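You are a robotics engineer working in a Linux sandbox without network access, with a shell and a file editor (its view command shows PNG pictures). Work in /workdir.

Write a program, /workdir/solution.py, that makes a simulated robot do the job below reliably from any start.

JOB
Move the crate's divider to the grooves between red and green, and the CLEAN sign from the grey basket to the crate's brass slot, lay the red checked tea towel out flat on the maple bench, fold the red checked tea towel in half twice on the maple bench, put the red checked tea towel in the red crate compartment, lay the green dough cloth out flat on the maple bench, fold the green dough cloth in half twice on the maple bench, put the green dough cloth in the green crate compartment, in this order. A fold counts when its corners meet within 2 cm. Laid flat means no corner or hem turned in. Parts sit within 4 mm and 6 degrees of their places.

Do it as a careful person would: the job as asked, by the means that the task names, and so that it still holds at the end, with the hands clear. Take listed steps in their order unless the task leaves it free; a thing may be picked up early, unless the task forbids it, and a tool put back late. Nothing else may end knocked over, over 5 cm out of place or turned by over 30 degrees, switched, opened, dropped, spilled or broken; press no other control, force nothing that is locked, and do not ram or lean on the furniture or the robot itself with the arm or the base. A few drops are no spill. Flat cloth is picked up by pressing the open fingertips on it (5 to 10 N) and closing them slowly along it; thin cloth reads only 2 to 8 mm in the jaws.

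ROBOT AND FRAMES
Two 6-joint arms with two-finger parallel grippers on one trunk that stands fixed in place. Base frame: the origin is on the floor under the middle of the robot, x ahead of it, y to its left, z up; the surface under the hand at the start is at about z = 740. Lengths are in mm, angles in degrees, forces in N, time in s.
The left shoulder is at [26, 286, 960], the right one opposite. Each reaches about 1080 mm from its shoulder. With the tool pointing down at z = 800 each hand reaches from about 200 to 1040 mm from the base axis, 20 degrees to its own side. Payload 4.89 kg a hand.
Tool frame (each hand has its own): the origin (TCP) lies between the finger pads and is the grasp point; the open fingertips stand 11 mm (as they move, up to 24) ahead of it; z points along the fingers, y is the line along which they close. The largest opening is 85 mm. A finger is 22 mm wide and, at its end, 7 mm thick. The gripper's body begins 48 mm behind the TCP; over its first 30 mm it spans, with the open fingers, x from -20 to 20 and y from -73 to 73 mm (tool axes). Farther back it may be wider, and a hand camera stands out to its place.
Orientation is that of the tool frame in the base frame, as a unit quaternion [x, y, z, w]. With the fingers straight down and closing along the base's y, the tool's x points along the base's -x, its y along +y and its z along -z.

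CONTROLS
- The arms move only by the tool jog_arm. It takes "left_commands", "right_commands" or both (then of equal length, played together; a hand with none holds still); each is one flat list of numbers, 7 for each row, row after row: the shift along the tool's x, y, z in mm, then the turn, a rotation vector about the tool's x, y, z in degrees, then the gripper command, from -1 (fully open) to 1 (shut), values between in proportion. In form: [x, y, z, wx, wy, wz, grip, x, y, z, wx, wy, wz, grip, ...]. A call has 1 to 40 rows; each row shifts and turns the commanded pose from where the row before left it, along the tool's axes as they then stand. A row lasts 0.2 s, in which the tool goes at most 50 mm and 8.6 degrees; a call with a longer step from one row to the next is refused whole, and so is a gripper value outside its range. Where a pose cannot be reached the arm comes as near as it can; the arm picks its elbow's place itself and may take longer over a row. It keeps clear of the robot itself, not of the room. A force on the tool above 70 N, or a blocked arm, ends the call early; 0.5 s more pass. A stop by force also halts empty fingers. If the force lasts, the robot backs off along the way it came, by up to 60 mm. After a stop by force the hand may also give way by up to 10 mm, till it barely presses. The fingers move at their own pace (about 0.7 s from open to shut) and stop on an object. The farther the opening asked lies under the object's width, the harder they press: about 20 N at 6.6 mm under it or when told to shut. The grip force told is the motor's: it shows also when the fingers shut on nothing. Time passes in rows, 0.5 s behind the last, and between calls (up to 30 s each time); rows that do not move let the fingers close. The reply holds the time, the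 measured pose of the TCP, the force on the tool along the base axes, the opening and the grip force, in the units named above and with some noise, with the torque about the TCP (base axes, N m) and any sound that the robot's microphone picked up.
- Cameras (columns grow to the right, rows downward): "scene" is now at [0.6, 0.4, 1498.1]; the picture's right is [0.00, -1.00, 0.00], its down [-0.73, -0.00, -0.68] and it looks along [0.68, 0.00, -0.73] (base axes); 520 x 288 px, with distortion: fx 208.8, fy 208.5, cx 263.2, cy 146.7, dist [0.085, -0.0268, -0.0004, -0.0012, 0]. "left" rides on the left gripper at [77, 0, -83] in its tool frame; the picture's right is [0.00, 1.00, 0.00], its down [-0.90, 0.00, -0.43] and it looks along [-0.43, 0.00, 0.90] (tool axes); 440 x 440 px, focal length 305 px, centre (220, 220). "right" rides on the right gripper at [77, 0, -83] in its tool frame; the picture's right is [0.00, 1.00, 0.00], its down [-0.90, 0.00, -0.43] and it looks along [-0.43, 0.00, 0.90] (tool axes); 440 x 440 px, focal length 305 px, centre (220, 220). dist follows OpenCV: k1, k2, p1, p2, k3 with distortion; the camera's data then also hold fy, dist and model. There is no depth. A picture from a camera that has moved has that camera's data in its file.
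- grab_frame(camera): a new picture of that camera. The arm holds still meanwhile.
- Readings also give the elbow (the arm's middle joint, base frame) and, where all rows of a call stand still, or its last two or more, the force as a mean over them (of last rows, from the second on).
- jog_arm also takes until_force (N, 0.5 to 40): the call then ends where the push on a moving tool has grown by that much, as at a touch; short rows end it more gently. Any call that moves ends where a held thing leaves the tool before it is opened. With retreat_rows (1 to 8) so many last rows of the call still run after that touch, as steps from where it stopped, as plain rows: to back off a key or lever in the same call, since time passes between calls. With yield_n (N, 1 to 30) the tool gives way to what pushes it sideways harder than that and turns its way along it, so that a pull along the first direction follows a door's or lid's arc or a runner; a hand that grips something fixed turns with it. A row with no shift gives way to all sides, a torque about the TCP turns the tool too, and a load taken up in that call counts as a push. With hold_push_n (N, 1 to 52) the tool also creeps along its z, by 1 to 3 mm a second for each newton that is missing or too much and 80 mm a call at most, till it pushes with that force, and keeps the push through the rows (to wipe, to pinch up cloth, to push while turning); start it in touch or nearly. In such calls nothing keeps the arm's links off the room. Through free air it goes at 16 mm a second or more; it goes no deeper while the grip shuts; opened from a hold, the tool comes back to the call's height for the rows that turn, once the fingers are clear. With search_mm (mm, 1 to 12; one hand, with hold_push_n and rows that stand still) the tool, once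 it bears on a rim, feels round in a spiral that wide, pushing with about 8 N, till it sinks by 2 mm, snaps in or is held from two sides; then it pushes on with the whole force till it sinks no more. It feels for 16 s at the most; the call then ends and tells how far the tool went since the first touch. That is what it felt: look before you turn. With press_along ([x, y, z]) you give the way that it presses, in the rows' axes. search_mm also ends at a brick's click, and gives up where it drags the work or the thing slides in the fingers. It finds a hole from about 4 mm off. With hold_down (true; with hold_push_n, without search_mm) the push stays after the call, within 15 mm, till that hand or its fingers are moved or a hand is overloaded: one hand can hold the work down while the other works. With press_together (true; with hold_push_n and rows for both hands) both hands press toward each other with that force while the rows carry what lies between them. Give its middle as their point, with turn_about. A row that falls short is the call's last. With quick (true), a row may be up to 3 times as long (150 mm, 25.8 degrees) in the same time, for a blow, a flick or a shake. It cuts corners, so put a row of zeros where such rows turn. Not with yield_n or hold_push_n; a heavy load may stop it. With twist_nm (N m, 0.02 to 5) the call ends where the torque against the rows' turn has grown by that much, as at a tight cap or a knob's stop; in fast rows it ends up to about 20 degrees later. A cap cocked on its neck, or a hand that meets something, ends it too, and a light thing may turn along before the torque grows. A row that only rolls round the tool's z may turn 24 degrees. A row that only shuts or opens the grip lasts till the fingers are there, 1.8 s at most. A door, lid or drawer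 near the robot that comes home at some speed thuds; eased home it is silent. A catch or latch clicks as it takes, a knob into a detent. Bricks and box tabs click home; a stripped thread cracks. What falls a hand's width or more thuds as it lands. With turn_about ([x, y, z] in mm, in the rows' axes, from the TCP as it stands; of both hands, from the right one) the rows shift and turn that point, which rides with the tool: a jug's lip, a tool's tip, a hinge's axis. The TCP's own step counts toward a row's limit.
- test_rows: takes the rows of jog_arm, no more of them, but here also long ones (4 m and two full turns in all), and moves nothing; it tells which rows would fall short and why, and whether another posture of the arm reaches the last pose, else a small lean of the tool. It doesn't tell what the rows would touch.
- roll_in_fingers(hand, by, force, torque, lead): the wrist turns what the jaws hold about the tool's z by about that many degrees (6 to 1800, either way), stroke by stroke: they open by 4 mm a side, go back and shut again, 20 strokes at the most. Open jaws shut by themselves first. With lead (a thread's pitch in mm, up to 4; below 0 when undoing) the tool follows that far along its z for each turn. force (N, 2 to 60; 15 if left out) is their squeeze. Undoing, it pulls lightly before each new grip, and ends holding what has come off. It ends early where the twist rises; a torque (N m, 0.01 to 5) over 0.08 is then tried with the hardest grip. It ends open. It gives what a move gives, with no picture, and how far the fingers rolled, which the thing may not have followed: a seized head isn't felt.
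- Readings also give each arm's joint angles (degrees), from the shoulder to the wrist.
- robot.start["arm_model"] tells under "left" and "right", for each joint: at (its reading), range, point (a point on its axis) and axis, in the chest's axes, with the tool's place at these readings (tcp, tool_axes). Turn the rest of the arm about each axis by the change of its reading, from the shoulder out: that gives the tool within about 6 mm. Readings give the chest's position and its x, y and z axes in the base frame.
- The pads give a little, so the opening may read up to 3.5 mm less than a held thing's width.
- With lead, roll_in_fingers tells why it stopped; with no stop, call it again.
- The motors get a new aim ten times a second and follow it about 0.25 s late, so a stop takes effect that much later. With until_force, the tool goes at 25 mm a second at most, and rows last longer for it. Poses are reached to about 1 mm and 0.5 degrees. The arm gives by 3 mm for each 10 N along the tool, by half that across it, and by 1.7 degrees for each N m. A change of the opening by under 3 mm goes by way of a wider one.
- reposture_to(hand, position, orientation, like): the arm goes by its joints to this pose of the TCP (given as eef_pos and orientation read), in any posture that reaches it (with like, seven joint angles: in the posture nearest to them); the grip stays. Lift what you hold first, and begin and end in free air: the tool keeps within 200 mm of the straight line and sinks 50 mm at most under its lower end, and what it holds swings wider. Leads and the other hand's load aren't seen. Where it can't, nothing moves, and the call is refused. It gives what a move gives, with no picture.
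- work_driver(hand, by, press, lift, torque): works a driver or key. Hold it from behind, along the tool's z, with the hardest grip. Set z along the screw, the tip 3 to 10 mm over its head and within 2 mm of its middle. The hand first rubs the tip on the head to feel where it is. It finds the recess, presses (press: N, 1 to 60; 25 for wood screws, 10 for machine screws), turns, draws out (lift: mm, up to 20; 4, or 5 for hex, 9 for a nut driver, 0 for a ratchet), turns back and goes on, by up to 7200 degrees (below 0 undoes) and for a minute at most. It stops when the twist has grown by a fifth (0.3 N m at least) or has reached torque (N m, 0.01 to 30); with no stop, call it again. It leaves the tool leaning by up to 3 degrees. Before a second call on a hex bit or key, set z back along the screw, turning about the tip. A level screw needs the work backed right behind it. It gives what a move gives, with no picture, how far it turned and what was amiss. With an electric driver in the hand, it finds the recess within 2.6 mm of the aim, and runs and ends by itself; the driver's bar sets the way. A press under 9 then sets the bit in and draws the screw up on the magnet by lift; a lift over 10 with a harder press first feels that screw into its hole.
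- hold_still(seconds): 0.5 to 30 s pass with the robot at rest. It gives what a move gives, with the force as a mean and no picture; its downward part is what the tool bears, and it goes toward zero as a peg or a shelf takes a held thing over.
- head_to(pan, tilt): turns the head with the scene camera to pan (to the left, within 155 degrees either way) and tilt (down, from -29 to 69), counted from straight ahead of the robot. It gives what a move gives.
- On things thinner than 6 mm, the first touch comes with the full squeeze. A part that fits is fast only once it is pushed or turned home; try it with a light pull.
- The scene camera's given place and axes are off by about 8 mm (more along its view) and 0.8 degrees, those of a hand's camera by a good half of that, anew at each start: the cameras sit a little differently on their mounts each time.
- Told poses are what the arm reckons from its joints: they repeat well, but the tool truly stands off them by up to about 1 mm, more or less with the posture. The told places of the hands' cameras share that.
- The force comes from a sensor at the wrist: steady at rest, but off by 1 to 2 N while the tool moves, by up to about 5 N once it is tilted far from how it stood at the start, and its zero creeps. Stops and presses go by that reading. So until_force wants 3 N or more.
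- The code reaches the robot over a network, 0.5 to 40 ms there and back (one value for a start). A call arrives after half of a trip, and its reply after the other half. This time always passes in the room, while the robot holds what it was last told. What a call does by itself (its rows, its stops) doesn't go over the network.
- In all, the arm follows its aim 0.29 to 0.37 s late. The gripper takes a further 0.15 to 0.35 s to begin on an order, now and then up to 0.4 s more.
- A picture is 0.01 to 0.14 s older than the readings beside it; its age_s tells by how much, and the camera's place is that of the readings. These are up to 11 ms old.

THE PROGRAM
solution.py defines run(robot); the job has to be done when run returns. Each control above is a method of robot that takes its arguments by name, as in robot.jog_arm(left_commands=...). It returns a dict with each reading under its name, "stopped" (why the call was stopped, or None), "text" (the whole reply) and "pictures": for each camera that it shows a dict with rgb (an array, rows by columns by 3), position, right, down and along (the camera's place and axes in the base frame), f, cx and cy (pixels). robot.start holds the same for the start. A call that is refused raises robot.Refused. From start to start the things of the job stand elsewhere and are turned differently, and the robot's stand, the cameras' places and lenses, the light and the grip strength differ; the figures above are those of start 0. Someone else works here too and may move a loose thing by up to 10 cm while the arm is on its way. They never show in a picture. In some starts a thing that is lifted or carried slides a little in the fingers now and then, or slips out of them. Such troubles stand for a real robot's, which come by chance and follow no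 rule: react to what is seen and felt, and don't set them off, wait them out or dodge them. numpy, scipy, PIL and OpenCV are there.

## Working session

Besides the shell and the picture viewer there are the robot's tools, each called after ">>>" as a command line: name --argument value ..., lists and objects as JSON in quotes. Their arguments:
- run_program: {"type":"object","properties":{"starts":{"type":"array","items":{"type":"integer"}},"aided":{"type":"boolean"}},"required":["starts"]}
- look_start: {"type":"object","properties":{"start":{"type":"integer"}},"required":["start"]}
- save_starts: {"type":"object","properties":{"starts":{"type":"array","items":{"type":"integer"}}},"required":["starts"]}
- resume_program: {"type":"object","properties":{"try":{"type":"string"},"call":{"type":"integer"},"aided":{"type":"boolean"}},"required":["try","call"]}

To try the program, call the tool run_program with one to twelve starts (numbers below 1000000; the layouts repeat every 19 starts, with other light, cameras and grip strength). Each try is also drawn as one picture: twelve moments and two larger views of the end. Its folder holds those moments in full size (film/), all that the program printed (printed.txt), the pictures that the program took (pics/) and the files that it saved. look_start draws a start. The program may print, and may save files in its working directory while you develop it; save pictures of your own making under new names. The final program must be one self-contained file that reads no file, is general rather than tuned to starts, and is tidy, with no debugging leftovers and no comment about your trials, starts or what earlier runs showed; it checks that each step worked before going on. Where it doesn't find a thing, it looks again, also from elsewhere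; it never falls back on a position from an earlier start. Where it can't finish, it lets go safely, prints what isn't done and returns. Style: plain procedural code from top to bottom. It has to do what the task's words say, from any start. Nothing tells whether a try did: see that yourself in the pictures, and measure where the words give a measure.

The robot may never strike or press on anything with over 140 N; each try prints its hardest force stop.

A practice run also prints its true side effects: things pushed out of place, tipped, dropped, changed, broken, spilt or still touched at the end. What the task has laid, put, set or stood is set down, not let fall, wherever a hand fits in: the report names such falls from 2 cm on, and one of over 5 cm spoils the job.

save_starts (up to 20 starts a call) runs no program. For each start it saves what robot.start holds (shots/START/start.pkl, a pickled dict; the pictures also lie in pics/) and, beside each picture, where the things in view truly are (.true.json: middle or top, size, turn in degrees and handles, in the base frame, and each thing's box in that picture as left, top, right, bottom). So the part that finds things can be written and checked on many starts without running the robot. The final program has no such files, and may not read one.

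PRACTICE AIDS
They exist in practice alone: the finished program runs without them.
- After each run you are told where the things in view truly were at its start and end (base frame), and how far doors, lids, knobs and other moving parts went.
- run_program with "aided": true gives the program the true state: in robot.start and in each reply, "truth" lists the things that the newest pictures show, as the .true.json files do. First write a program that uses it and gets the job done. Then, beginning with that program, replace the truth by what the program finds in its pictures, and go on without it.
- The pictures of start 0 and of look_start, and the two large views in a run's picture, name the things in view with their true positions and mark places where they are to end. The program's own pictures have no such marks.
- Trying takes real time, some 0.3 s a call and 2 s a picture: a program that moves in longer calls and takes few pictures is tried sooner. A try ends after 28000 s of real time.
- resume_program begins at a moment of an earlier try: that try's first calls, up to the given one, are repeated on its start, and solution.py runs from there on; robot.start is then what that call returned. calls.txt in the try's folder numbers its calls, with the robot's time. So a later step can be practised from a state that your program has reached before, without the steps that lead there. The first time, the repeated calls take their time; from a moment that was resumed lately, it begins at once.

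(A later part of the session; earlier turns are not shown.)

View /workdir/v/m.png

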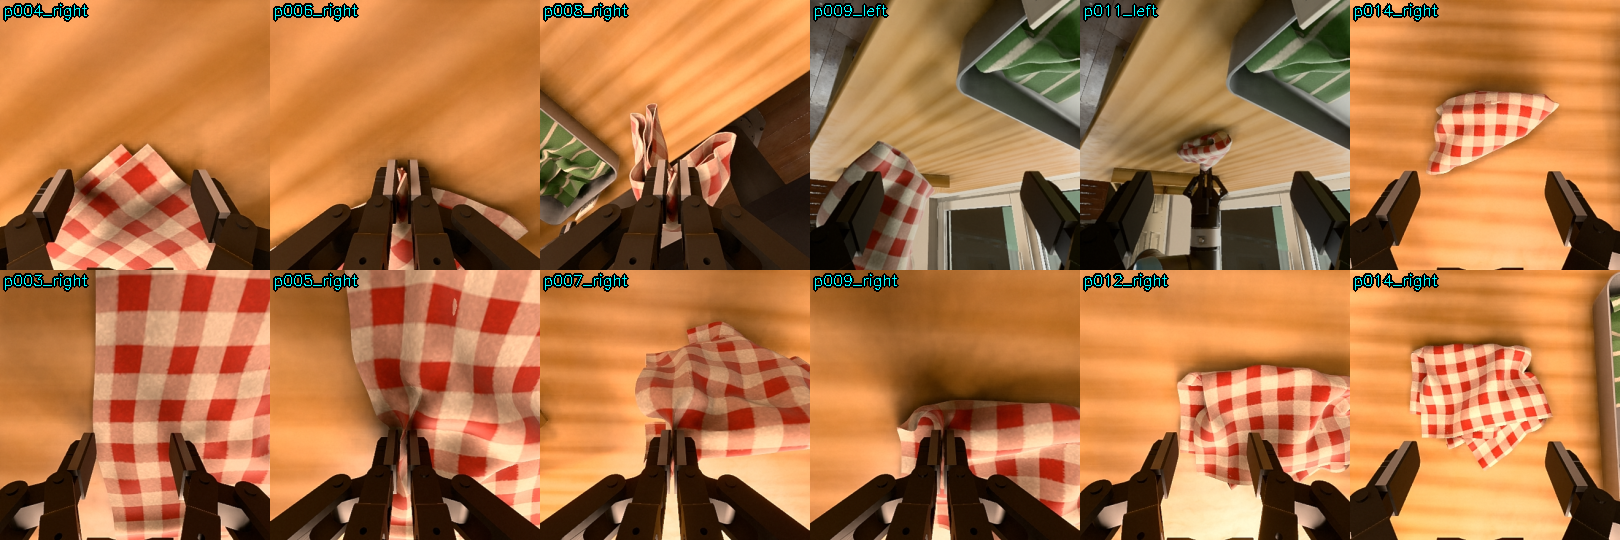

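```bash
cd /workdir && ls && cat src/a_motion.py src/b_vision.py
```

```text
exp
last.sh
lib.py
mk.sh
mont.py
pics
runs
shots
solution.py
src
start0
v
"""Refit the linen crate (divider, CLEAN sign), then lay out, fold and stow two cloths."""
import itertools

import cv2
import numpy as np
from scipy import ndimage, optimize
from scipy.spatial.transform import Rotation

HANDS = ("left", "right")
UP = np.array([0.0, 0.0, 1.0])
OPEN = 85.0
state = {}


# ---------------------------------------------------------------- geometry

def unit(v):
    return np.asarray(v, float) / max(np.linalg.norm(v), 1e-9)


def way(angle):
    """Level unit vector for a heading in degrees."""
    return np.array([np.cos(np.radians(angle)), np.sin(np.radians(angle))])


def heading(v):
    return float(np.degrees(np.arctan2(v[1], v[0])))


def wrap(angle):
    return (angle + 180.0) % 360.0 - 180.0


def across(v):
    return np.array([-v[1], v[0]])


def at(xy, z):
    return np.array([xy[0], xy[1], z], float)


def gap(a, b):
    return float(np.linalg.norm(np.subtract(a, b)))


def turn(vector):
    """Rotation matrix of a rotation vector in degrees."""
    return cv2.Rodrigues(np.radians(np.asarray(vector, float)))[0]


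def turn_between(first, second):
    """Rotation vector in degrees, in the axes of the first orientation, that leads to the second."""
    return Rotation.from_matrix(first.T @ second).as_rotvec(degrees=True)


def tool(yaw=0.0, lean=0.0, toward=0.0):
    """Orientation of a hand whose camera faces `yaw` and whose fingers lean toward a heading."""
    tip = at(-across(way(toward)) * lean, 0)
    return turn(tip) @ turn(UP * yaw) @ np.diag([-1.0, 1.0, -1.0])


# ---------------------------------------------------------------- the arms' reach

def measure_arm(model, chest):
    """Link lengths of one arm, from the model that the robot tells."""
    point, axis, tcp = np.array(model["point"]), np.array(model["axis"]), np.array(model["tcp"])

    def link(a, b):
        return np.linalg.norm(np.cross(b - a, axis[1]))

    wrist = point[5] + axis[5] * ((tcp - point[5]) @ axis[5])
    return {"base": point[0] + chest, "upper": link(point[1], point[3]), "fore": link(point[3], point[4]),
            "aside": (wrist - point[0]) @ axis[1], "wrist": link(point[4], wrist), "hand": gap(wrist, tcp)}


def posture(hand, position, orientation):
    """Elbow bend, wrist roll and the arm's joints in space for a pose; None if it is out of reach."""
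    arm = state["arms"][hand]
    fingers = orientation[:, 2]
    wrist = position - arm["hand"] * fingers
    out = wrist - arm["base"]
    radius = np.hypot(out[0], out[1])
    if radius < abs(arm["aside"]) + 90:
        return None
    swing = heading(out) - np.degrees(np.arcsin(arm["aside"] / radius))
    ahead, side = at(way(swing), 0), at(way(swing + 90), 0)
    if abs(fingers @ side) > 0.93:
        return None
    link = unit(np.cross(fingers, side))
    knuckle = wrist - arm["wrist"] * link - arm["aside"] * side
    span = knuckle - arm["base"]
    cosine = (span @ span - arm["upper"] ** 2 - arm["fore"] ** 2) / (2 * arm["upper"] * arm["fore"])
    if not -0.93 < cosine < 0.985:
        return None
    bend = np.arccos(cosine)
    rise = np.arctan2(span[2], span @ ahead) + np.arctan2(arm["fore"] * np.sin(bend),
                                                          arm["upper"] + arm["fore"] * cosine)
    elbow = arm["base"] + arm["upper"] * (np.cos(rise) * ahead + np.sin(rise) * UP)
    roll = np.degrees(np.arctan2(-orientation[:, 1] @ link, -orientation[:, 0] @ link))
    return {"bend": np.degrees(bend), "roll": roll,
            "joints": [elbow, knuckle, wrist - arm["wrist"] * link, wrist, position - 70 * fingers]}


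# ---------------------------------------------------------------- moving

def pose(hand):
    reply = state["reply"]
    return np.array(reply[hand + "_eef_pos"], float), Rotation.from_quat(reply[hand + "_orientation"]).as_matrix()


def opening(hand):
    return state["reply"][hand + "_opening"]


def force(hand):
    return np.array(state["reply"][hand + "_wrist_force"], float)


def grip_value(width):
    return float(np.clip(1 - 2 * width / OPEN, -1, 1))


def play(rows, **options):
    """Send rows for one or both hands, in as many calls as they need. Tells why it stopped, or None."""
    count = len(next(iter(rows.values())))
    for first in range(0, count, 40):
        commands = {hand + "_commands": [float(x) for row in some[first:first + 40] for x in row]
                    for hand, some in rows.items()}
        state["reply"] = state["robot"].jog_arm(**commands, **options)
        if state["reply"]["stopped"]:
            break
    return state["reply"]["stopped"]


def move(paths, speed=220.0, rest=0, **options):
    """Lead hands together through waypoints (position, orientation, opening); None keeps a value."""
    now = {hand: pose(hand) for hand in paths}
    rows = {hand: [] for hand in paths}
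    for index in range(max(map(len, paths.values()))):
        legs, count = {}, 1
        for hand, path in paths.items():
            position, orientation, width = path[index] if index < len(path) else (None, None, None)
            here, facing = now[hand]
            position = here if position is None else position
            orientation = facing if orientation is None else orientation
            spin = turn_between(facing, orientation)
            legs[hand] = (position - here, facing, spin)
            now[hand] = (position, orientation)
            if width is not None:
                state["width"][hand] = width
            count = max(count, int(np.ceil(max(gap(position, here) / (0.2 * speed), np.linalg.norm(spin) / 8.4))))
        for hand, (shift, facing, spin) in legs.items():
            for step in range(count):
                axes = facing @ turn(spin * step / count)
                rows[hand].append([*(axes.T @ shift / count), *(spin / count), grip_value(state["width"][hand])])
    for hand in paths:
        rows[hand] += [[0.0] * 6 + [grip_value(state["width"][hand])]] * rest
    return play(rows, **options)


def set_jaws(widths, steps=1, rest=2, **options):
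    """Bring the fingers of hands that stand still to new openings, over a number of rows."""
    rows = {}
    for hand, width in widths.items():
        ramp = list(np.linspace(state["width"][hand], width, steps + 1)[1:]) + [width] * rest
        rows[hand] = [[0.0] * 6 + [grip_value(w)] for w in ramp]
        state["width"][hand] = width
    return play(rows, **options)


def wake(robot):
    """Note what the robot tells of itself at the start."""
    start = robot.start
    state.clear()
    state.update(robot=robot, reply=start, width={hand: OPEN for hand in HANDS})
    state["arms"] = {hand: measure_arm(start["arm_model"][hand], np.array(start["chest position"]))
                     for hand in HANDS}



# ---------------------------------------------------------------- cameras

def lens(picture):
    matrix = np.array([[picture["f"], 0, picture["cx"]], [0, picture.get("fy", picture["f"]), picture["cy"]], [0, 0, 1]])
    return matrix, np.array(picture.get("dist", np.zeros(5)), float)


def axes_of(picture):
    return np.array([picture["right"], picture["down"], picture["along"]], float).T


def project(picture, points):
    """Pixels at which points of the base frame show; far outside the picture for those behind it."""
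    seen = (np.asarray(points, float) - picture["position"]) @ axes_of(picture)
    matrix, (k1, k2, p1, p2, k3) = lens(picture)
    depth = np.maximum(seen[..., 2], 1e-3)
    x, y = seen[..., 0] / depth, seen[..., 1] / depth
    r = np.minimum(x * x + y * y, 2.6)
    swell = 1 + r * (k1 + r * (k2 + r * k3))
    x, y = x * swell + 2 * p1 * x * y + p2 * (r + 2 * x * x), y * swell + p1 * (r + 2 * y * y) + 2 * p2 * x * y
    pixels = np.stack([x * matrix[0, 0] + matrix[0, 2], y * matrix[1, 1] + matrix[1, 2]], axis=-1) - 0.5
    return np.where(seen[..., 2:] > 1, np.clip(pixels, -1e4, 1e4), -1e4)


def rays(picture, pixels):
    flat = cv2.undistortPoints(np.reshape(np.asarray(pixels, float) + 0.5, (-1, 1, 2)), *lens(picture))[:, 0]
    return np.column_stack([flat, np.ones(len(flat))]) @ axes_of(picture).T


def on_level(picture, pixels, z):
    """Places (x, y) at height z that show at these pixels."""
    out = rays(picture, pixels)
    return np.array(picture["position"][:2]) + out[:, :2] * (z - picture["position"][2]) / np.minimum(out[:, 2:], -1e-3)


def sample(picture, points, image=None):
    """Values of the picture, or of an image made from it, at a table of points; zero outside."""
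    pixels = project(picture, points).astype(np.float32)
    return cv2.remap(picture["rgb"] if image is None else image, pixels[..., 0], pixels[..., 1], cv2.INTER_LINEAR)


def grid(middle, reach, z, step):
    """Square table of level points; its rows run along x and its columns along y."""
    offsets = np.arange(-reach, reach + step / 2, step)
    x, y = np.meshgrid(middle[0] + offsets, middle[1] + offsets, indexing="ij")
    return np.stack([x, y, np.full_like(x, z)], axis=-1)
```

```bash
cd /workdir && cat mk.sh exp/dbg.py exp/c1.py exp/c2.py exp/c3.py exp/e13.py lib.py last.sh; ls exp; ls tries 2>/dev/null | head -5; ls -d */
```

```text
#!/bin/bash
cd /workdir; cat src/*.py exp/dbg.py exp/c1.py exp/c2.py exp/c3.py exp/$1.py > solution.py

# ---- development aids
import time, pickle, os, sys
ARM_MODEL={'left': {'at': [14.47, 18.26, 0.0, 79.54, 97.82, 89.97, 14.44], 'range': [[-170.0, 170.0], [-95.0, 112.0], [0.0, 0.0], [2.0, 164.0], [-66.0, 273.0], [-170.0, 170.0], [-175.0, 175.0]], 'point': [[60.0, 420.0, 0.0], [25.5, 286.4, 0.0], [25.5, 286.4, 0.0], [187.2, 380.0, 403.6], [563.2, 282.9, 350.4], [531.5, 160.0, 350.4], [628.4, 134.9, 250.5]], 'axis': [[0.0, 0.0, -1.0], [0.2498, 0.9683, 0.0], [0.0, 0.0, 0.0], [0.2498, 0.9683, 0.0], [-0.2498, -0.9683, 0.0], [0.9683, -0.2498, 0.0005], [-0.0003, 0.0007, 1.0]], 'slides': [False, False, False, False, False, False, False], 'tcp': [628.4, 134.8, 108.4], 'tool_axes': [[-1.0, 0.0005, -0.0003], [0.0005, 1.0, -0.0007], [0.0003, -0.0007, -1.0]]}, 'right': {'at': [-4.58, -6.0, 0.0, 110.67, 104.7, 89.98, -4.6], 'range': [[-170.0, 170.0], [-95.0, 112.0], [0.0, 0.0], [2.0, 164.0], [-66.0, 273.0], [-170.0, 170.0], [-175.0, 175.0]], 'point': [[60.0, -420.0, 0.0], [71.0, -282.4, 0.0], [71.0, -282.4, 0.0], [16.3, -409.5, 422.7], [394.3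, -439.8, 323.4], [404.4, -313.2, 323.4], [504.1, -321.1, 223.4]], 'axis': [[0.0, 0.0, 1.0], [0.0798, 0.9968, 0.0], [0.0, 0.0, 0.0], [0.0798, 0.9968, 0.0], [-0.0798, -0.9968, 0.0], [-0.9968, 0.0798, -0.0004], [0.0004, 0.0002, -1.0]], 'slides': [False, False, False, False, False, False, False], 'tcp': [504.2, -321.1, 81.4], 'tool_axes': [[-1.0, -0.0004, -0.0004], [-0.0004, 1.0, 0.0002], [0.0004, 0.0002, -1.0]]}}
D={'n':0,'calls':0,'truth':{},'t0':time.time(),'verbose':True}
np.set_printoptions(precision=1,suppress=True,linewidth=200)
class Spy:
    def __init__(s,r):
        s.r=r; s.start=dict(r.start); s.Refused=r.Refused
        s.start.setdefault('arm_model',ARM_MODEL); s.keep(s.start)
        if 'left_eef_pos' not in s.start: s.start.update({k:v for k,v in s.hold_still(seconds=0.5).items() if k!='pictures'})
    def keep(s,o):
        for t in o.get('truth') or []: D['truth'][t['name']]=t
    def __getattr__(s,n):
        def f(**k):
            t0=time.time(); o=getattr(s.r,n)(**k); s.keep(o); D['calls']+=1
            if n=='grab_frame':
                c=k['camera']; p=dict(o['pictures'][c]); p['truth']=o.get('truth'); p['cam']=c
                p['poses']={h:pose(h) for h in HANDS}; p['open']={h:opening(h) for h in HANDS}
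                p['state']={a:b for a,b in state.items() if a not in('robot','reply')}
                p['who']=[sys._getframe(i).f_code.co_name for i in (1,2,3)]
                pickle.dump(p,open('p%03d_%s.pkl'%(D['calls'],c),'wb'))
                if D['verbose']: print('  #%d pic %s'%(D['calls'],c))
            elif n=='jog_arm' and (D['verbose'] or o['stopped']):
                hs=[h for h in HANDS if h+'_commands' in k]
                extra={a:b for a,b in o.items() if not a.startswith(('left_','right_','chest','head','left joints','right joints')) and a not in('text','truth','pictures','clock','stopped')}
                print('  #%d jog %dr %.0fs t=%.0f'%(D['calls'],len(k[hs[0]+'_commands'])//7,time.time()-t0,o['clock']),*['%s %s F%s o%s g%s'%(h[0],o[h+'_eef_pos'],o[h+'_wrist_force'],o[h+'_opening'],o[h+'_gripper_force']) for h in hs],(o['stopped'] or '')[:70],[a[:50] for a in extra if not a.startswith('stopped')] or '')
            return o
        return f
def dwake(robot):
    robot=Spy(robot); wake(robot)
    for h in HANDS: state['width'][h]=0.0 if robot.start[h+'_gripper_force']>3 else min(85,robot.start[h+'_opening'])
    return robot
def T(n):
    return [v for k,v in D['truth'].items() if n in k][0]
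def snap(c): return state['robot'].grab_frame(camera=c)['pictures'][c]
def tell(n):
    if D['truth']: print('  TRUTH',{k:v for k,v in T(n).items() if k not in('box','corners')})
def variant():
    return int(np.argmin([gap(p,state['robot'].start['left_eef_pos']) for p in [[628.4, 134.8, 1068.5], [600.3, 233.2, 1030.5], [543.5, 136.8, 1027.5], [630.9, 188.4, 1074.5], [628.2, 204.2, 1002.9], [554.3, 215.7, 988.9], [530.4, 179.8, 995.0], [544.7, 133.7, 1014.6], [544.3, 133.6, 1072.3], [628.3, 208.9, 1020.6], [627.1, 226.9, 1059.6], [540.0, 151.4, 1050.5]]]))
import builtins, json
def print(*a,**k):
    with open('log.txt','a') as f: builtins.print(*a,file=f)
def rec(**k):
    with open('rec.jsonl','a') as f: f.write(json.dumps(k,default=lambda x:np.asarray(x).tolist())+'\n')
def C(n='towel'): return np.array(T(n)['own_corners'])
def near_yaw(y,want): return y if abs(wrap(y-want))<=90 else wrap(y+180)
def pinch2(g,w,z=740,steps=4,push=7,near=False):
    if near: move({h:[(at(p,815),R,w),(at(p,z+30),R,w)] for h,(p,R) in g.items()})
    else: move({h:[(at(pose(h)[0],max(pose(h)[0][2],870)),None,w),(at((pose(h)[0][:2]+p)/2,900),tool(-25 if h=='left' else 25),w),(at(p,860),R,w),(at(p,z+30),R,w)] for h,(p,R) in g.items()})
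    rows=[[0.]*6+[grip_value(x)] for x in [w]*4+list(np.linspace(w,0,steps+1)[1:])+[0,0,0]]
    for h in g: state['width'][h]=0
    play({h:rows for h in g},hold_push_n=push)
    print('pinched',[(opening(h),state['reply'][h+'_gripper_force'],pose(h)[0][2]) for h in g])
def report(tag,n='towel'):
    c=C(n); t=T(n)
    print('==',tag,'t=%.0f real=%.0f'%(state['reply']['clock'],time.time()-D['t0']),'open',t['lies_open'],'top',t['top_z'],c.astype(int).tolist(),'sides',[round(gap(c[i],c[i-3])) for i in range(4)],'diag',round(gap(c[0],c[2])),round(gap(c[1],c[3])))
def overview(n='towel',z=1130):
    move({h:[(at(pose(h)[0],860),None,None)] for h in HANDS},speed=150); snap('left'); snap('right')
    c=T(n)['centre']
    move({'left':[(at((500,300),1000),tool(0),None)],'right':[(at((c[0]+50,c[1]),z),tool(0,-25),85)]}); snap('right')
def from_basket(x=720):
    b=T('basket'); u=way(b['yaw']+90); v=across(u); o=np.array(b['centre'][:2]); a=heading(u)
    pl=o+u*40+v*90; pr=o+u*36-v*92
    pinch2({'left':(pl,tool(a-90)),'right':(pr,tool(a+90))},42,z=748,steps=8)
    y=-50
    def both(x,d,z): return {'left':[(at((x,y+d),z),tool(-90),None)],'right':[(at((x,y-d),z),tool(90),None)]}
    move({'left':[(at(pl,950),None,None),(at((600,330),1110),None,None)],'right':[(at(pr,950),None,None),(at((600,60),1110),None,None)]})
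    move(both(x,160,1110)); move(both(x,168,1050))
    for d in range(174,200,4):
        move(both(x,d,1050),speed=50,rest=0)
        if force('right')[1]-force('left')[1]>2: break
    move(both(x,d-4,1010)); move(both(x-250,d-4,785),speed=150)
    set_jaws({'left':40,'right':40},rest=0); overview(); report('first')
def grasps(cl,cr,inward,V):
    e=unit(cl-cr); g={}
    for h,c,s in (('left',cl,-e),('right',cr,e)):
        p=c+s*V['side']+inward*V['perp']
        close=unit(inward*np.cos(np.radians(V['ang']))+s*np.sin(np.radians(V['ang'])))
        yaw=heading(close)+90
        yaw=near_yaw(yaw,heading(s)) if abs(abs(wrap(yaw-heading(s)))-90)>20 and abs(heading(s))<135 else near_yaw(yaw,-30 if h=='left' else 30)
        g[h]=(p,tool(yaw))
    return g
def release(V,hs=HANDS):
    if V['press']:
        rows=[[0.]*6+[grip_value(x)] for x in [0]*4+list(np.linspace(0,V['w'],4)[1:])]
        for h in hs: state['width'][h]=V['w']
        play({h:rows for h in hs},hold_push_n=V['press'])
    else: set_jaws({h:V['w'] for h in hs},rest=1)
def fold(g,tg,V,zend=772):
    P={}
    for h in g:
        a,b=g[h][0],tg[h]; L=gap(a,b)
        P[h]=[(at(a+(b-a)*s,zend+L*z),None,None) for s,z in ((.07,.14),(.25,.33),(.5,.40),(.75,.31),(.93,.13),(1,.03),(1,0))]
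    move(P,speed=130)
def edge_grips(cl,cr,inw,w=38,off=9,lat=14):
    e=unit(cl-cr); g={}
    for h,c,s in (('left',cl,-e),('right',cr,e)):
        yaw=heading(s) if abs(heading(s))<135 else heading(-s)
        g[h]=(c+s*lat+inw*(off+w/2),tool(yaw))
    return g
def pinch3(g,inw,w,steps=5,push=7,z=740):
    move({h:[(at(pose(h)[0],max(pose(h)[0][2],850)),None,w),(at((pose(h)[0][:2]+p)/2,900),tool(-25 if h=='left' else 25),w),(at(p,850),R,w),(at(p,z+31),R,w)] for h,(p,R) in g.items()})
    rows={}
    for h in g:
        d=g[h][1].T@at(inw*(w-3)/2/steps,0); state['width'][h]=0
        rows[h]=[[0]*6+[grip_value(w)]]*4+[[*d,0,0,0,grip_value(x)] for x in np.linspace(w,0,steps+1)[1:]]+[[0]*6+[1]]*5
    play(rows,hold_push_n=push)
    print('pinched',[(opening(h),state['reply'][h+'_gripper_force'],float(pose(h)[0][2])) for h in g])
def drag(P,z=740,push=2):
    move({h:[(at(pose(h)[0],max(pose(h)[0][2],815)),None,None),(at(p,815),None,0),(at(p,z+29),None,0)] for h,(p,d) in P.items()})
    play({h:[[0]*6+[1]]*4+[[*(pose(h)[1].T@at(d/4,0)),0,0,0,1]]*4 for h,(p,d) in P.items()},hold_push_n=push)
    move({h:[(at(pose(h)[0],830),None,None)] for h in P},speed=150)
def make_flat():
    from_basket(730)
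    c=C()[:,:2]; inw=across(unit(c[0]-c[3])); g=edge_grips(c[0],c[3],inw); pinch3(g,inw,38)
    d=gap(g['left'][0],g['right'][0])/2
    def both(*pts): return {h:[(at((x,-55+s*d),z),tool(-90*s),None) for x,z in pts] for h,s in (('left',1),('right',-1))}
    move(both((560,950),(470,1070)),speed=180)
    move(both((480,1020),(720,790),(750,775),(750,769)),speed=150)
    set_jaws({h:60 for h in HANDS},rest=0); overview(); report('flat')
def fold3(a,b,ta,tb,V,tag,z=740):
    w=V.get('w',38); inw=unit(ta+tb-a-b); g=edge_grips(a,b,inw,w); pinch3(g,inw,w,z=z,push=V.get('push',7)); report(tag+' pinched')
    t=edge_grips(ta,tb,-inw,w*2-2); P={}
    tl=V['tilt']; zend=z+24+V['h']
    for h in g:
        p,q=pose(h)[0][:2],t[h][0]; L=gap(p,q); P[h]=[]
        for s,zz,k in ((.1,.15,0),(.28,.33,0),(.5,.42,.3),(.72,.33,.7),(.9,.15,1),(1,0,1)):
            R=turn(at(across(inw)*tl*k,0))@g[h][1]
            P[h].append((at(p+(q-p)*s,z+V['h']+L*zz)-R[:,2]*24,R,None))
    move({h:P[h][:5] for h in P},speed=130); snap('left'); snap('right'); snap('scene')
    move({h:P[h][5:] for h in P},speed=80); report(tag+' held'); snap('left'); snap('right')
    if V['fwd']: move({h:[(pose(h)[0]+turn(at(across(inw)*tl,0))@at(inw*V['fwd'],0),None,V['open'])] for h in g},speed=70,rest=1)
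    else: set_jaws({h:V['open'] for h in g},rest=1)
    snap('left'); snap('right'); report(tag+' open')
    if V['sweep']: move({h:[(pose(h)[0]+at(inw*V['sweep'],0),None,None)] for h in g},speed=70)
    overview(z=1050); report(tag)
def pinch4(g,w,z=740,steps=5,push=7,shift=None):
    move({h:[(at(pose(h)[0],max(pose(h)[0][2],850)),None,w),(at((pose(h)[0][:2]+p)/2,900),tool(-25 if h=='left' else 25),w),(at(p,z)-R[:,2]*100,R,w),(at(p,z)-R[:,2]*33,R,w)] for h,(p,R) in g.items()})
    for k in range(4):
        rows={}
        for h in g:
            state['width'][h]=0; o=w if k==0 else opening(h); n=max(1,round(steps*max(opening(x) for x in g)/w))
            rows[h]=[[0]*6+[grip_value(o)]]*(4 if k==0 else 0)+[[0,0,0,0,0,0,grip_value(x)] for x in np.linspace(o,0,n+1)[1:]]+[[0]*6+[1]]*4
        if not play(rows,hold_push_n=push): break
    print('pinched',[(opening(h),state['reply'][h+'_gripper_force'],float(pose(h)[0][2])) for h in g])
def fold_mid(g,lay,L,V,tag,n='towel',z=740):
    pinch4(g,V.get('w',38),z=z,push=V.get('push',7)); snap('left'); report(tag+' pinched',n)
    def P(*pts):
        out={}
        for h,(p,R0) in g.items():
            out[h]=[]
            for s,zz,tl in pts:
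                R=turn(at(across(lay)*tl,0))@R0
                out[h].append((at(p+lay*s,740+zz)-R[:,2]*24,R,None))
        return out
    back=V.get('back',-L/2); t=V['tilt']
    move(P((0,L*.6,0),(back,L+10,0)),speed=130,rest=2); snap('scene'); report(tag+' hang',n)
    move(P((back+25,L-30,0),(back+L-10,30,t),(back+L+20,V['h'],t)),speed=120,rest=1); snap('left'); snap('right'); report(tag+' held',n)
    set_jaws({h:V['open'] for h in g},rest=1)
    move({h:[(pose(h)[0]-pose(h)[1][:,2]*50+at(lay*V.get('fwd',0),0),None,None),(at(pose(h)[0],860),g[h][1],None)] for h in g},speed=120)
    overview(n,z=1030); report(tag,n)
def squeeze(hs,w,steps,push,pre=4):
    for k in range(5):
        rows={}
        for h in hs:
            state['width'][h]=0; o=w if k==0 else opening(h); n=max(1,round(steps*max(opening(x) for x in hs)/w))
            rows[h]=[[0]*6+[grip_value(o)]]*(pre if k==0 else 0)+[[0,0,0,0,0,0,grip_value(x)] for x in np.linspace(o,0,n+1)[1:]]+[[0]*6+[1]]*3
        if not play(rows,hold_push_n=push): break
    return k
def path(g,lay,s0,*pts):
    return {h:[(at(p+lay*(s0+s),740+zz)-R[:,2]*24,R,None) for s,zz in pts] for h,(p,R) in g.items()}
def flat_and_fold1():
    from_basket(730)
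    c=C()[:,:2]; inw=across(unit(c[0]-c[3])); g=edge_grips(c[0],c[3],inw); pinch3(g,inw,38)
    d=gap(g['left'][0],g['right'][0])/2
    def both(*pts): return {h:[(at((x,-55+s*d),z),tool(-90*s),None) for x,z in pts] for h,s in (('left',1),('right',-1))}
    move(both((560,950),(470,1070)),speed=180)
    move(both((480,1020),(720,810),(755,795),(750,772)),speed=150)
    set_jaws({h:60 for h in HANDS},rest=0); overview(z=1080); report('flat')
    c=C()[:,:2]; a=(c[1]+c[2])/2; b=(c[0]+c[3])/2; e=unit(b-a); lay=across(e); L=209
    g={'left':(a+e*14,tool(heading(e))),'right':(b-e*14,tool(heading(e)))}; pinch4(g,38)
    move(path(g,lay,-.9*L,(L*.9,L*.6),(L*.5,L+10),(0,L+5)),speed=150,rest=2)
    move(path(g,lay,-.9*L,(25,L-30),(70,L-80),(80,L-45),(L+20,30),(L+40,14),(L+85,12)),speed=130)
    set_jaws({h:45 for h in g},rest=1); overview(z=1030); report('fold1')
def spread(n='towel'):
    c=C(n); return round(max(gap(a,b) for a in c for b in c))
def one_hand(edge,out,w,depth,L,tag,yaw=None,push=8,h='right'):
    p=edge-out*(depth-w/2); R=tool(near_yaw(heading(out)+90,20) if yaw is None else yaw); g={h:(p,R)}
    move({h:[(at(p,850),R,w),(at(p,780),R,w)]})
    squeeze([h],w,8,push); snap(h); report(tag+' pinched'); print('##',opening(h),state['reply'][h+'_gripper_force'],spread())
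    move(path(g,out,0,(-20,L*.45),(-L*.5,L*.85),(-L*.9,L+15)),speed=120,rest=2); snap(h); snap('left'); report(tag+' hang'); print('##',opening(h),spread())
    move(path(g,out,-.9*L,(25,L-40),(60,L-80),(L-30,30),(L,18)),speed=120); snap('left'); report(tag+' held')
    set_jaws({h:60},rest=1); move({h:[(at(pose(h)[0],860),None,None),(at(np.array(T('towel')['centre'][:2])+(50,0),960),tool(0,-25),85)]}); snap(h); report(tag); print('##',spread())
def gather(g,w0,w1,steps=6,push=7):
    for k in range(4):
        rows={}
        for h in g:
            state['width'][h]=w1; o=w0 if k==0 else opening(h); n=max(1,round(steps*(max(opening(x) for x in g)-w1)/(w0-w1)))
            rows[h]=[[0]*6+[grip_value(o)]]*(3 if k==0 else 0)+[[0,0,0,0,0,0,grip_value(x)] for x in np.linspace(o,w1,n+1)[1:]]+[[0]*6+[grip_value(w1)]]*2
        if not play(rows,hold_push_n=push): break
def tips(w): return np.interp(w,[0,30,50,70,85],[24.1,23.7,21,16.3,10.7])
def under(edge,d,R,depth,z,w):
    low=R[:,1]*(-1 if R[2,1]>0 else 1)
    return at(edge+d*depth,740+z)-low*w/2-R[:,2]*tips(w)
def clamp(h,edge,d,side,tilt=50,depth=18,w=34,z=9,look=None):
    R=tool(heading(d)+side*90,tilt,heading(d))
    move({h:[(at(pose(h)[0],815),None,None),(under(edge,d,R,-25,60,w),R,w),(under(edge,d,R,-14,z,w),R,w)]}); snap(h)
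    if look: snap(look)
    move({h:[(under(edge,d,R,depth,z,w),R,w)]},speed=60); snap(h)
    if look: snap(look)
    set_jaws({h:0},steps=3,rest=3); snap(h); print('## clamped',opening(h),state['reply'][h+'_gripper_force'])
    return R
def squeeze2(G,steps=6,push=7):
    """G: hand -> (w, total shift)"""
    for k in range(5):
        rows={}; n=max(1,round(steps*max(opening(h)/G[h][0] for h in G)))
        for h,(w,sh) in G.items():
            state['width'][h]=0; o=w if k==0 else opening(h); d=pose(h)[1].T@at(sh,0)*o/w/n
            rows[h]=[[0]*6+[grip_value(o)]]*(3 if k==0 else 0)+[[*d,0,0,0,grip_value(x)] for x in np.linspace(o,0,n+1)[1:]]+[[0]*6+[1]]*2
        if not play(rows,hold_push_n=push): break
    print('## squeezed',[(opening(h),state['reply'][h+'_gripper_force'],float(pose(h)[0][2])) for h in G])
def kite(p,out,w,L,tag,h='right'):
    R=tool(heading(-out)); g={h:(p,R)}
    move({h:[(at(p,850),R,w),(at(p,748+tips(w)),R,w)]}); snap(h)
    squeeze2({h:(w,out*.5)},10,5); snap(h); report(tag+' pinched')
    move(path(g,out,0,(-20,L*.45),(-L*.5,L*.85),(-L*.9,L+15)),speed=120,rest=2); snap(h); snap('left'); report(tag+' hang'); print('##',opening(h),spread())
    move(path(g,out,-.9*L,(25,L-40),(60,L-80),(L-30,30),(L,12)),speed=120); snap('left'); report(tag+' held')
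    move({h:[(pose(h)[0]+UP,None,60)]},rest=3); move({h:[(at(pose(h)[0],860),None,None),(at(np.array(T('towel')['centre'][:2])+(50,0),960),tool(0,-25),85)]}); snap(h); report(tag); print('##',spread())
def run(robot):
    robot=dwake(robot); snap('right'); D['verbose']=False
    c=C()[:,:2]; a=c.mean(0); e=across(unit(c[0]+c[3]-c[1]-c[2])); lay=across(e); b=a+e*203; L=150
    g={'left':(b-e*12,tool(heading(-e))),'right':(a+e*14-lay*8,tool(heading(e)-90,3,heading(e)))}; W={'left':56,'right':52}
    move({h:[(at((pose(h)[0][:2]+q)/2,900),tool(0),W[h]),(at(q,850),R,None),(at(q,752+tips(W[h])),R,None)] for h,(q,R) in g.items()}); snap('right')
    squeeze2({'left':(56,e*.5),'right':(52,e*24)},8); snap('right'); report('pinched')
    g['right']=(pose('right')[0][:2],g['right'][1])
    move(path(g,lay,-.9*L,(L*.9,L*.6),(L*.5,L+10),(0,L+10)),speed=130,rest=2); snap('right'); report('hang')
    move(path(g,lay,-.9*L,(25,L-35),(60,L-80),(70,L-55),(L+10,30),(L+30,20),(L+70,20)),speed=130); snap('right'); report('held')
    set_jaws({'left':50,'right':50},rest=1)
    move({h:[(at(pose(h)[0],860),None,None)] for h in HANDS},speed=150); snap('right');c=T('towel')['centre']
    move({'left':[(at((500,300),1000),tool(0),None)],'right':[(at((c[0]+50,c[1]),960),tool(0,-25),85)]}); snap('right'); report('fold2'); print('##',spread())
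import glob,pickle,sys,json,os
for f in sorted(glob.glob('/workdir/src/*.py')): exec(compile(open(f).read(),f,'exec'))
from mont import mont
np.set_printoptions(precision=1,suppress=True,linewidth=200)
def P(f): return pickle.load(open(f,'rb'))
def ortho(p,mid,reach,z=745,step=.5,lines=50):
    G=grid(mid,reach,z,step); im=sample(p,G)[::-1,::-1,::-1].copy()
    def px(q): return (int((mid[1]+reach-q[1])/step),int((mid[0]+reach-q[0])/step))
    if lines:
      for v in range(-1000,1300,lines):
        if abs(v-mid[0])<reach: y=px((v,0))[1]; cv2.line(im,(0,y),(9999,y),(255,255,0),1); cv2.putText(im,str(v),(2,y-2),0,.45,(0,0,0),1)
        if abs(v-mid[1])<reach: x=px((0,v))[0]; cv2.line(im,(x,0),(x,9999),(255,255,0),1); cv2.putText(im,str(v),(x+2,32),0,.45,(0,0,0),1)
    for t in p.get('truth') or []:
        for i,c in enumerate(t.get('own_corners',[])): cv2.circle(im,px(c),4,(255,0,0),2); cv2.putText(im,str(i),px(c),0,.6,(255,0,0),2)
    return im,px
def marked(p,gamma=.7,s=2):
    im=cv2.resize((255*(p['rgb'][...,::-1]/255.)**gamma).astype(np.uint8),None,fx=s,fy=s,interpolation=cv2.INTER_CUBIC)
    for t in p.get('truth') or []:
        for i,c in enumerate(t.get('own_corners',[])): q=tuple(((project(p,c)+.5)*s).astype(int).tolist()); cv2.circle(im,q,3,(255,0,0),1); cv2.putText(im,str(i),q,0,.5,(255,0,0),1)
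    return im
#!/bin/bash
# usage: last.sh COLS SIZE [glob]
cd /workdir; d=$(ls -d runs/*|tail -1); echo $d; date; python3 mont.py ${1:-4} ${2:-480} $d/${3:-p*}.pkl
an9.py
base0.py
c1.py
c2.py
c3.py
dbg.py
e1.py
e10.py
e11.py
e12.py
e13.py
e2.py
e3.py
e4.py
e5.py
e6.py
e7.py
e8.py
e9.py
exp/
pics/
runs/
shots/
src/
start0/
v/
```

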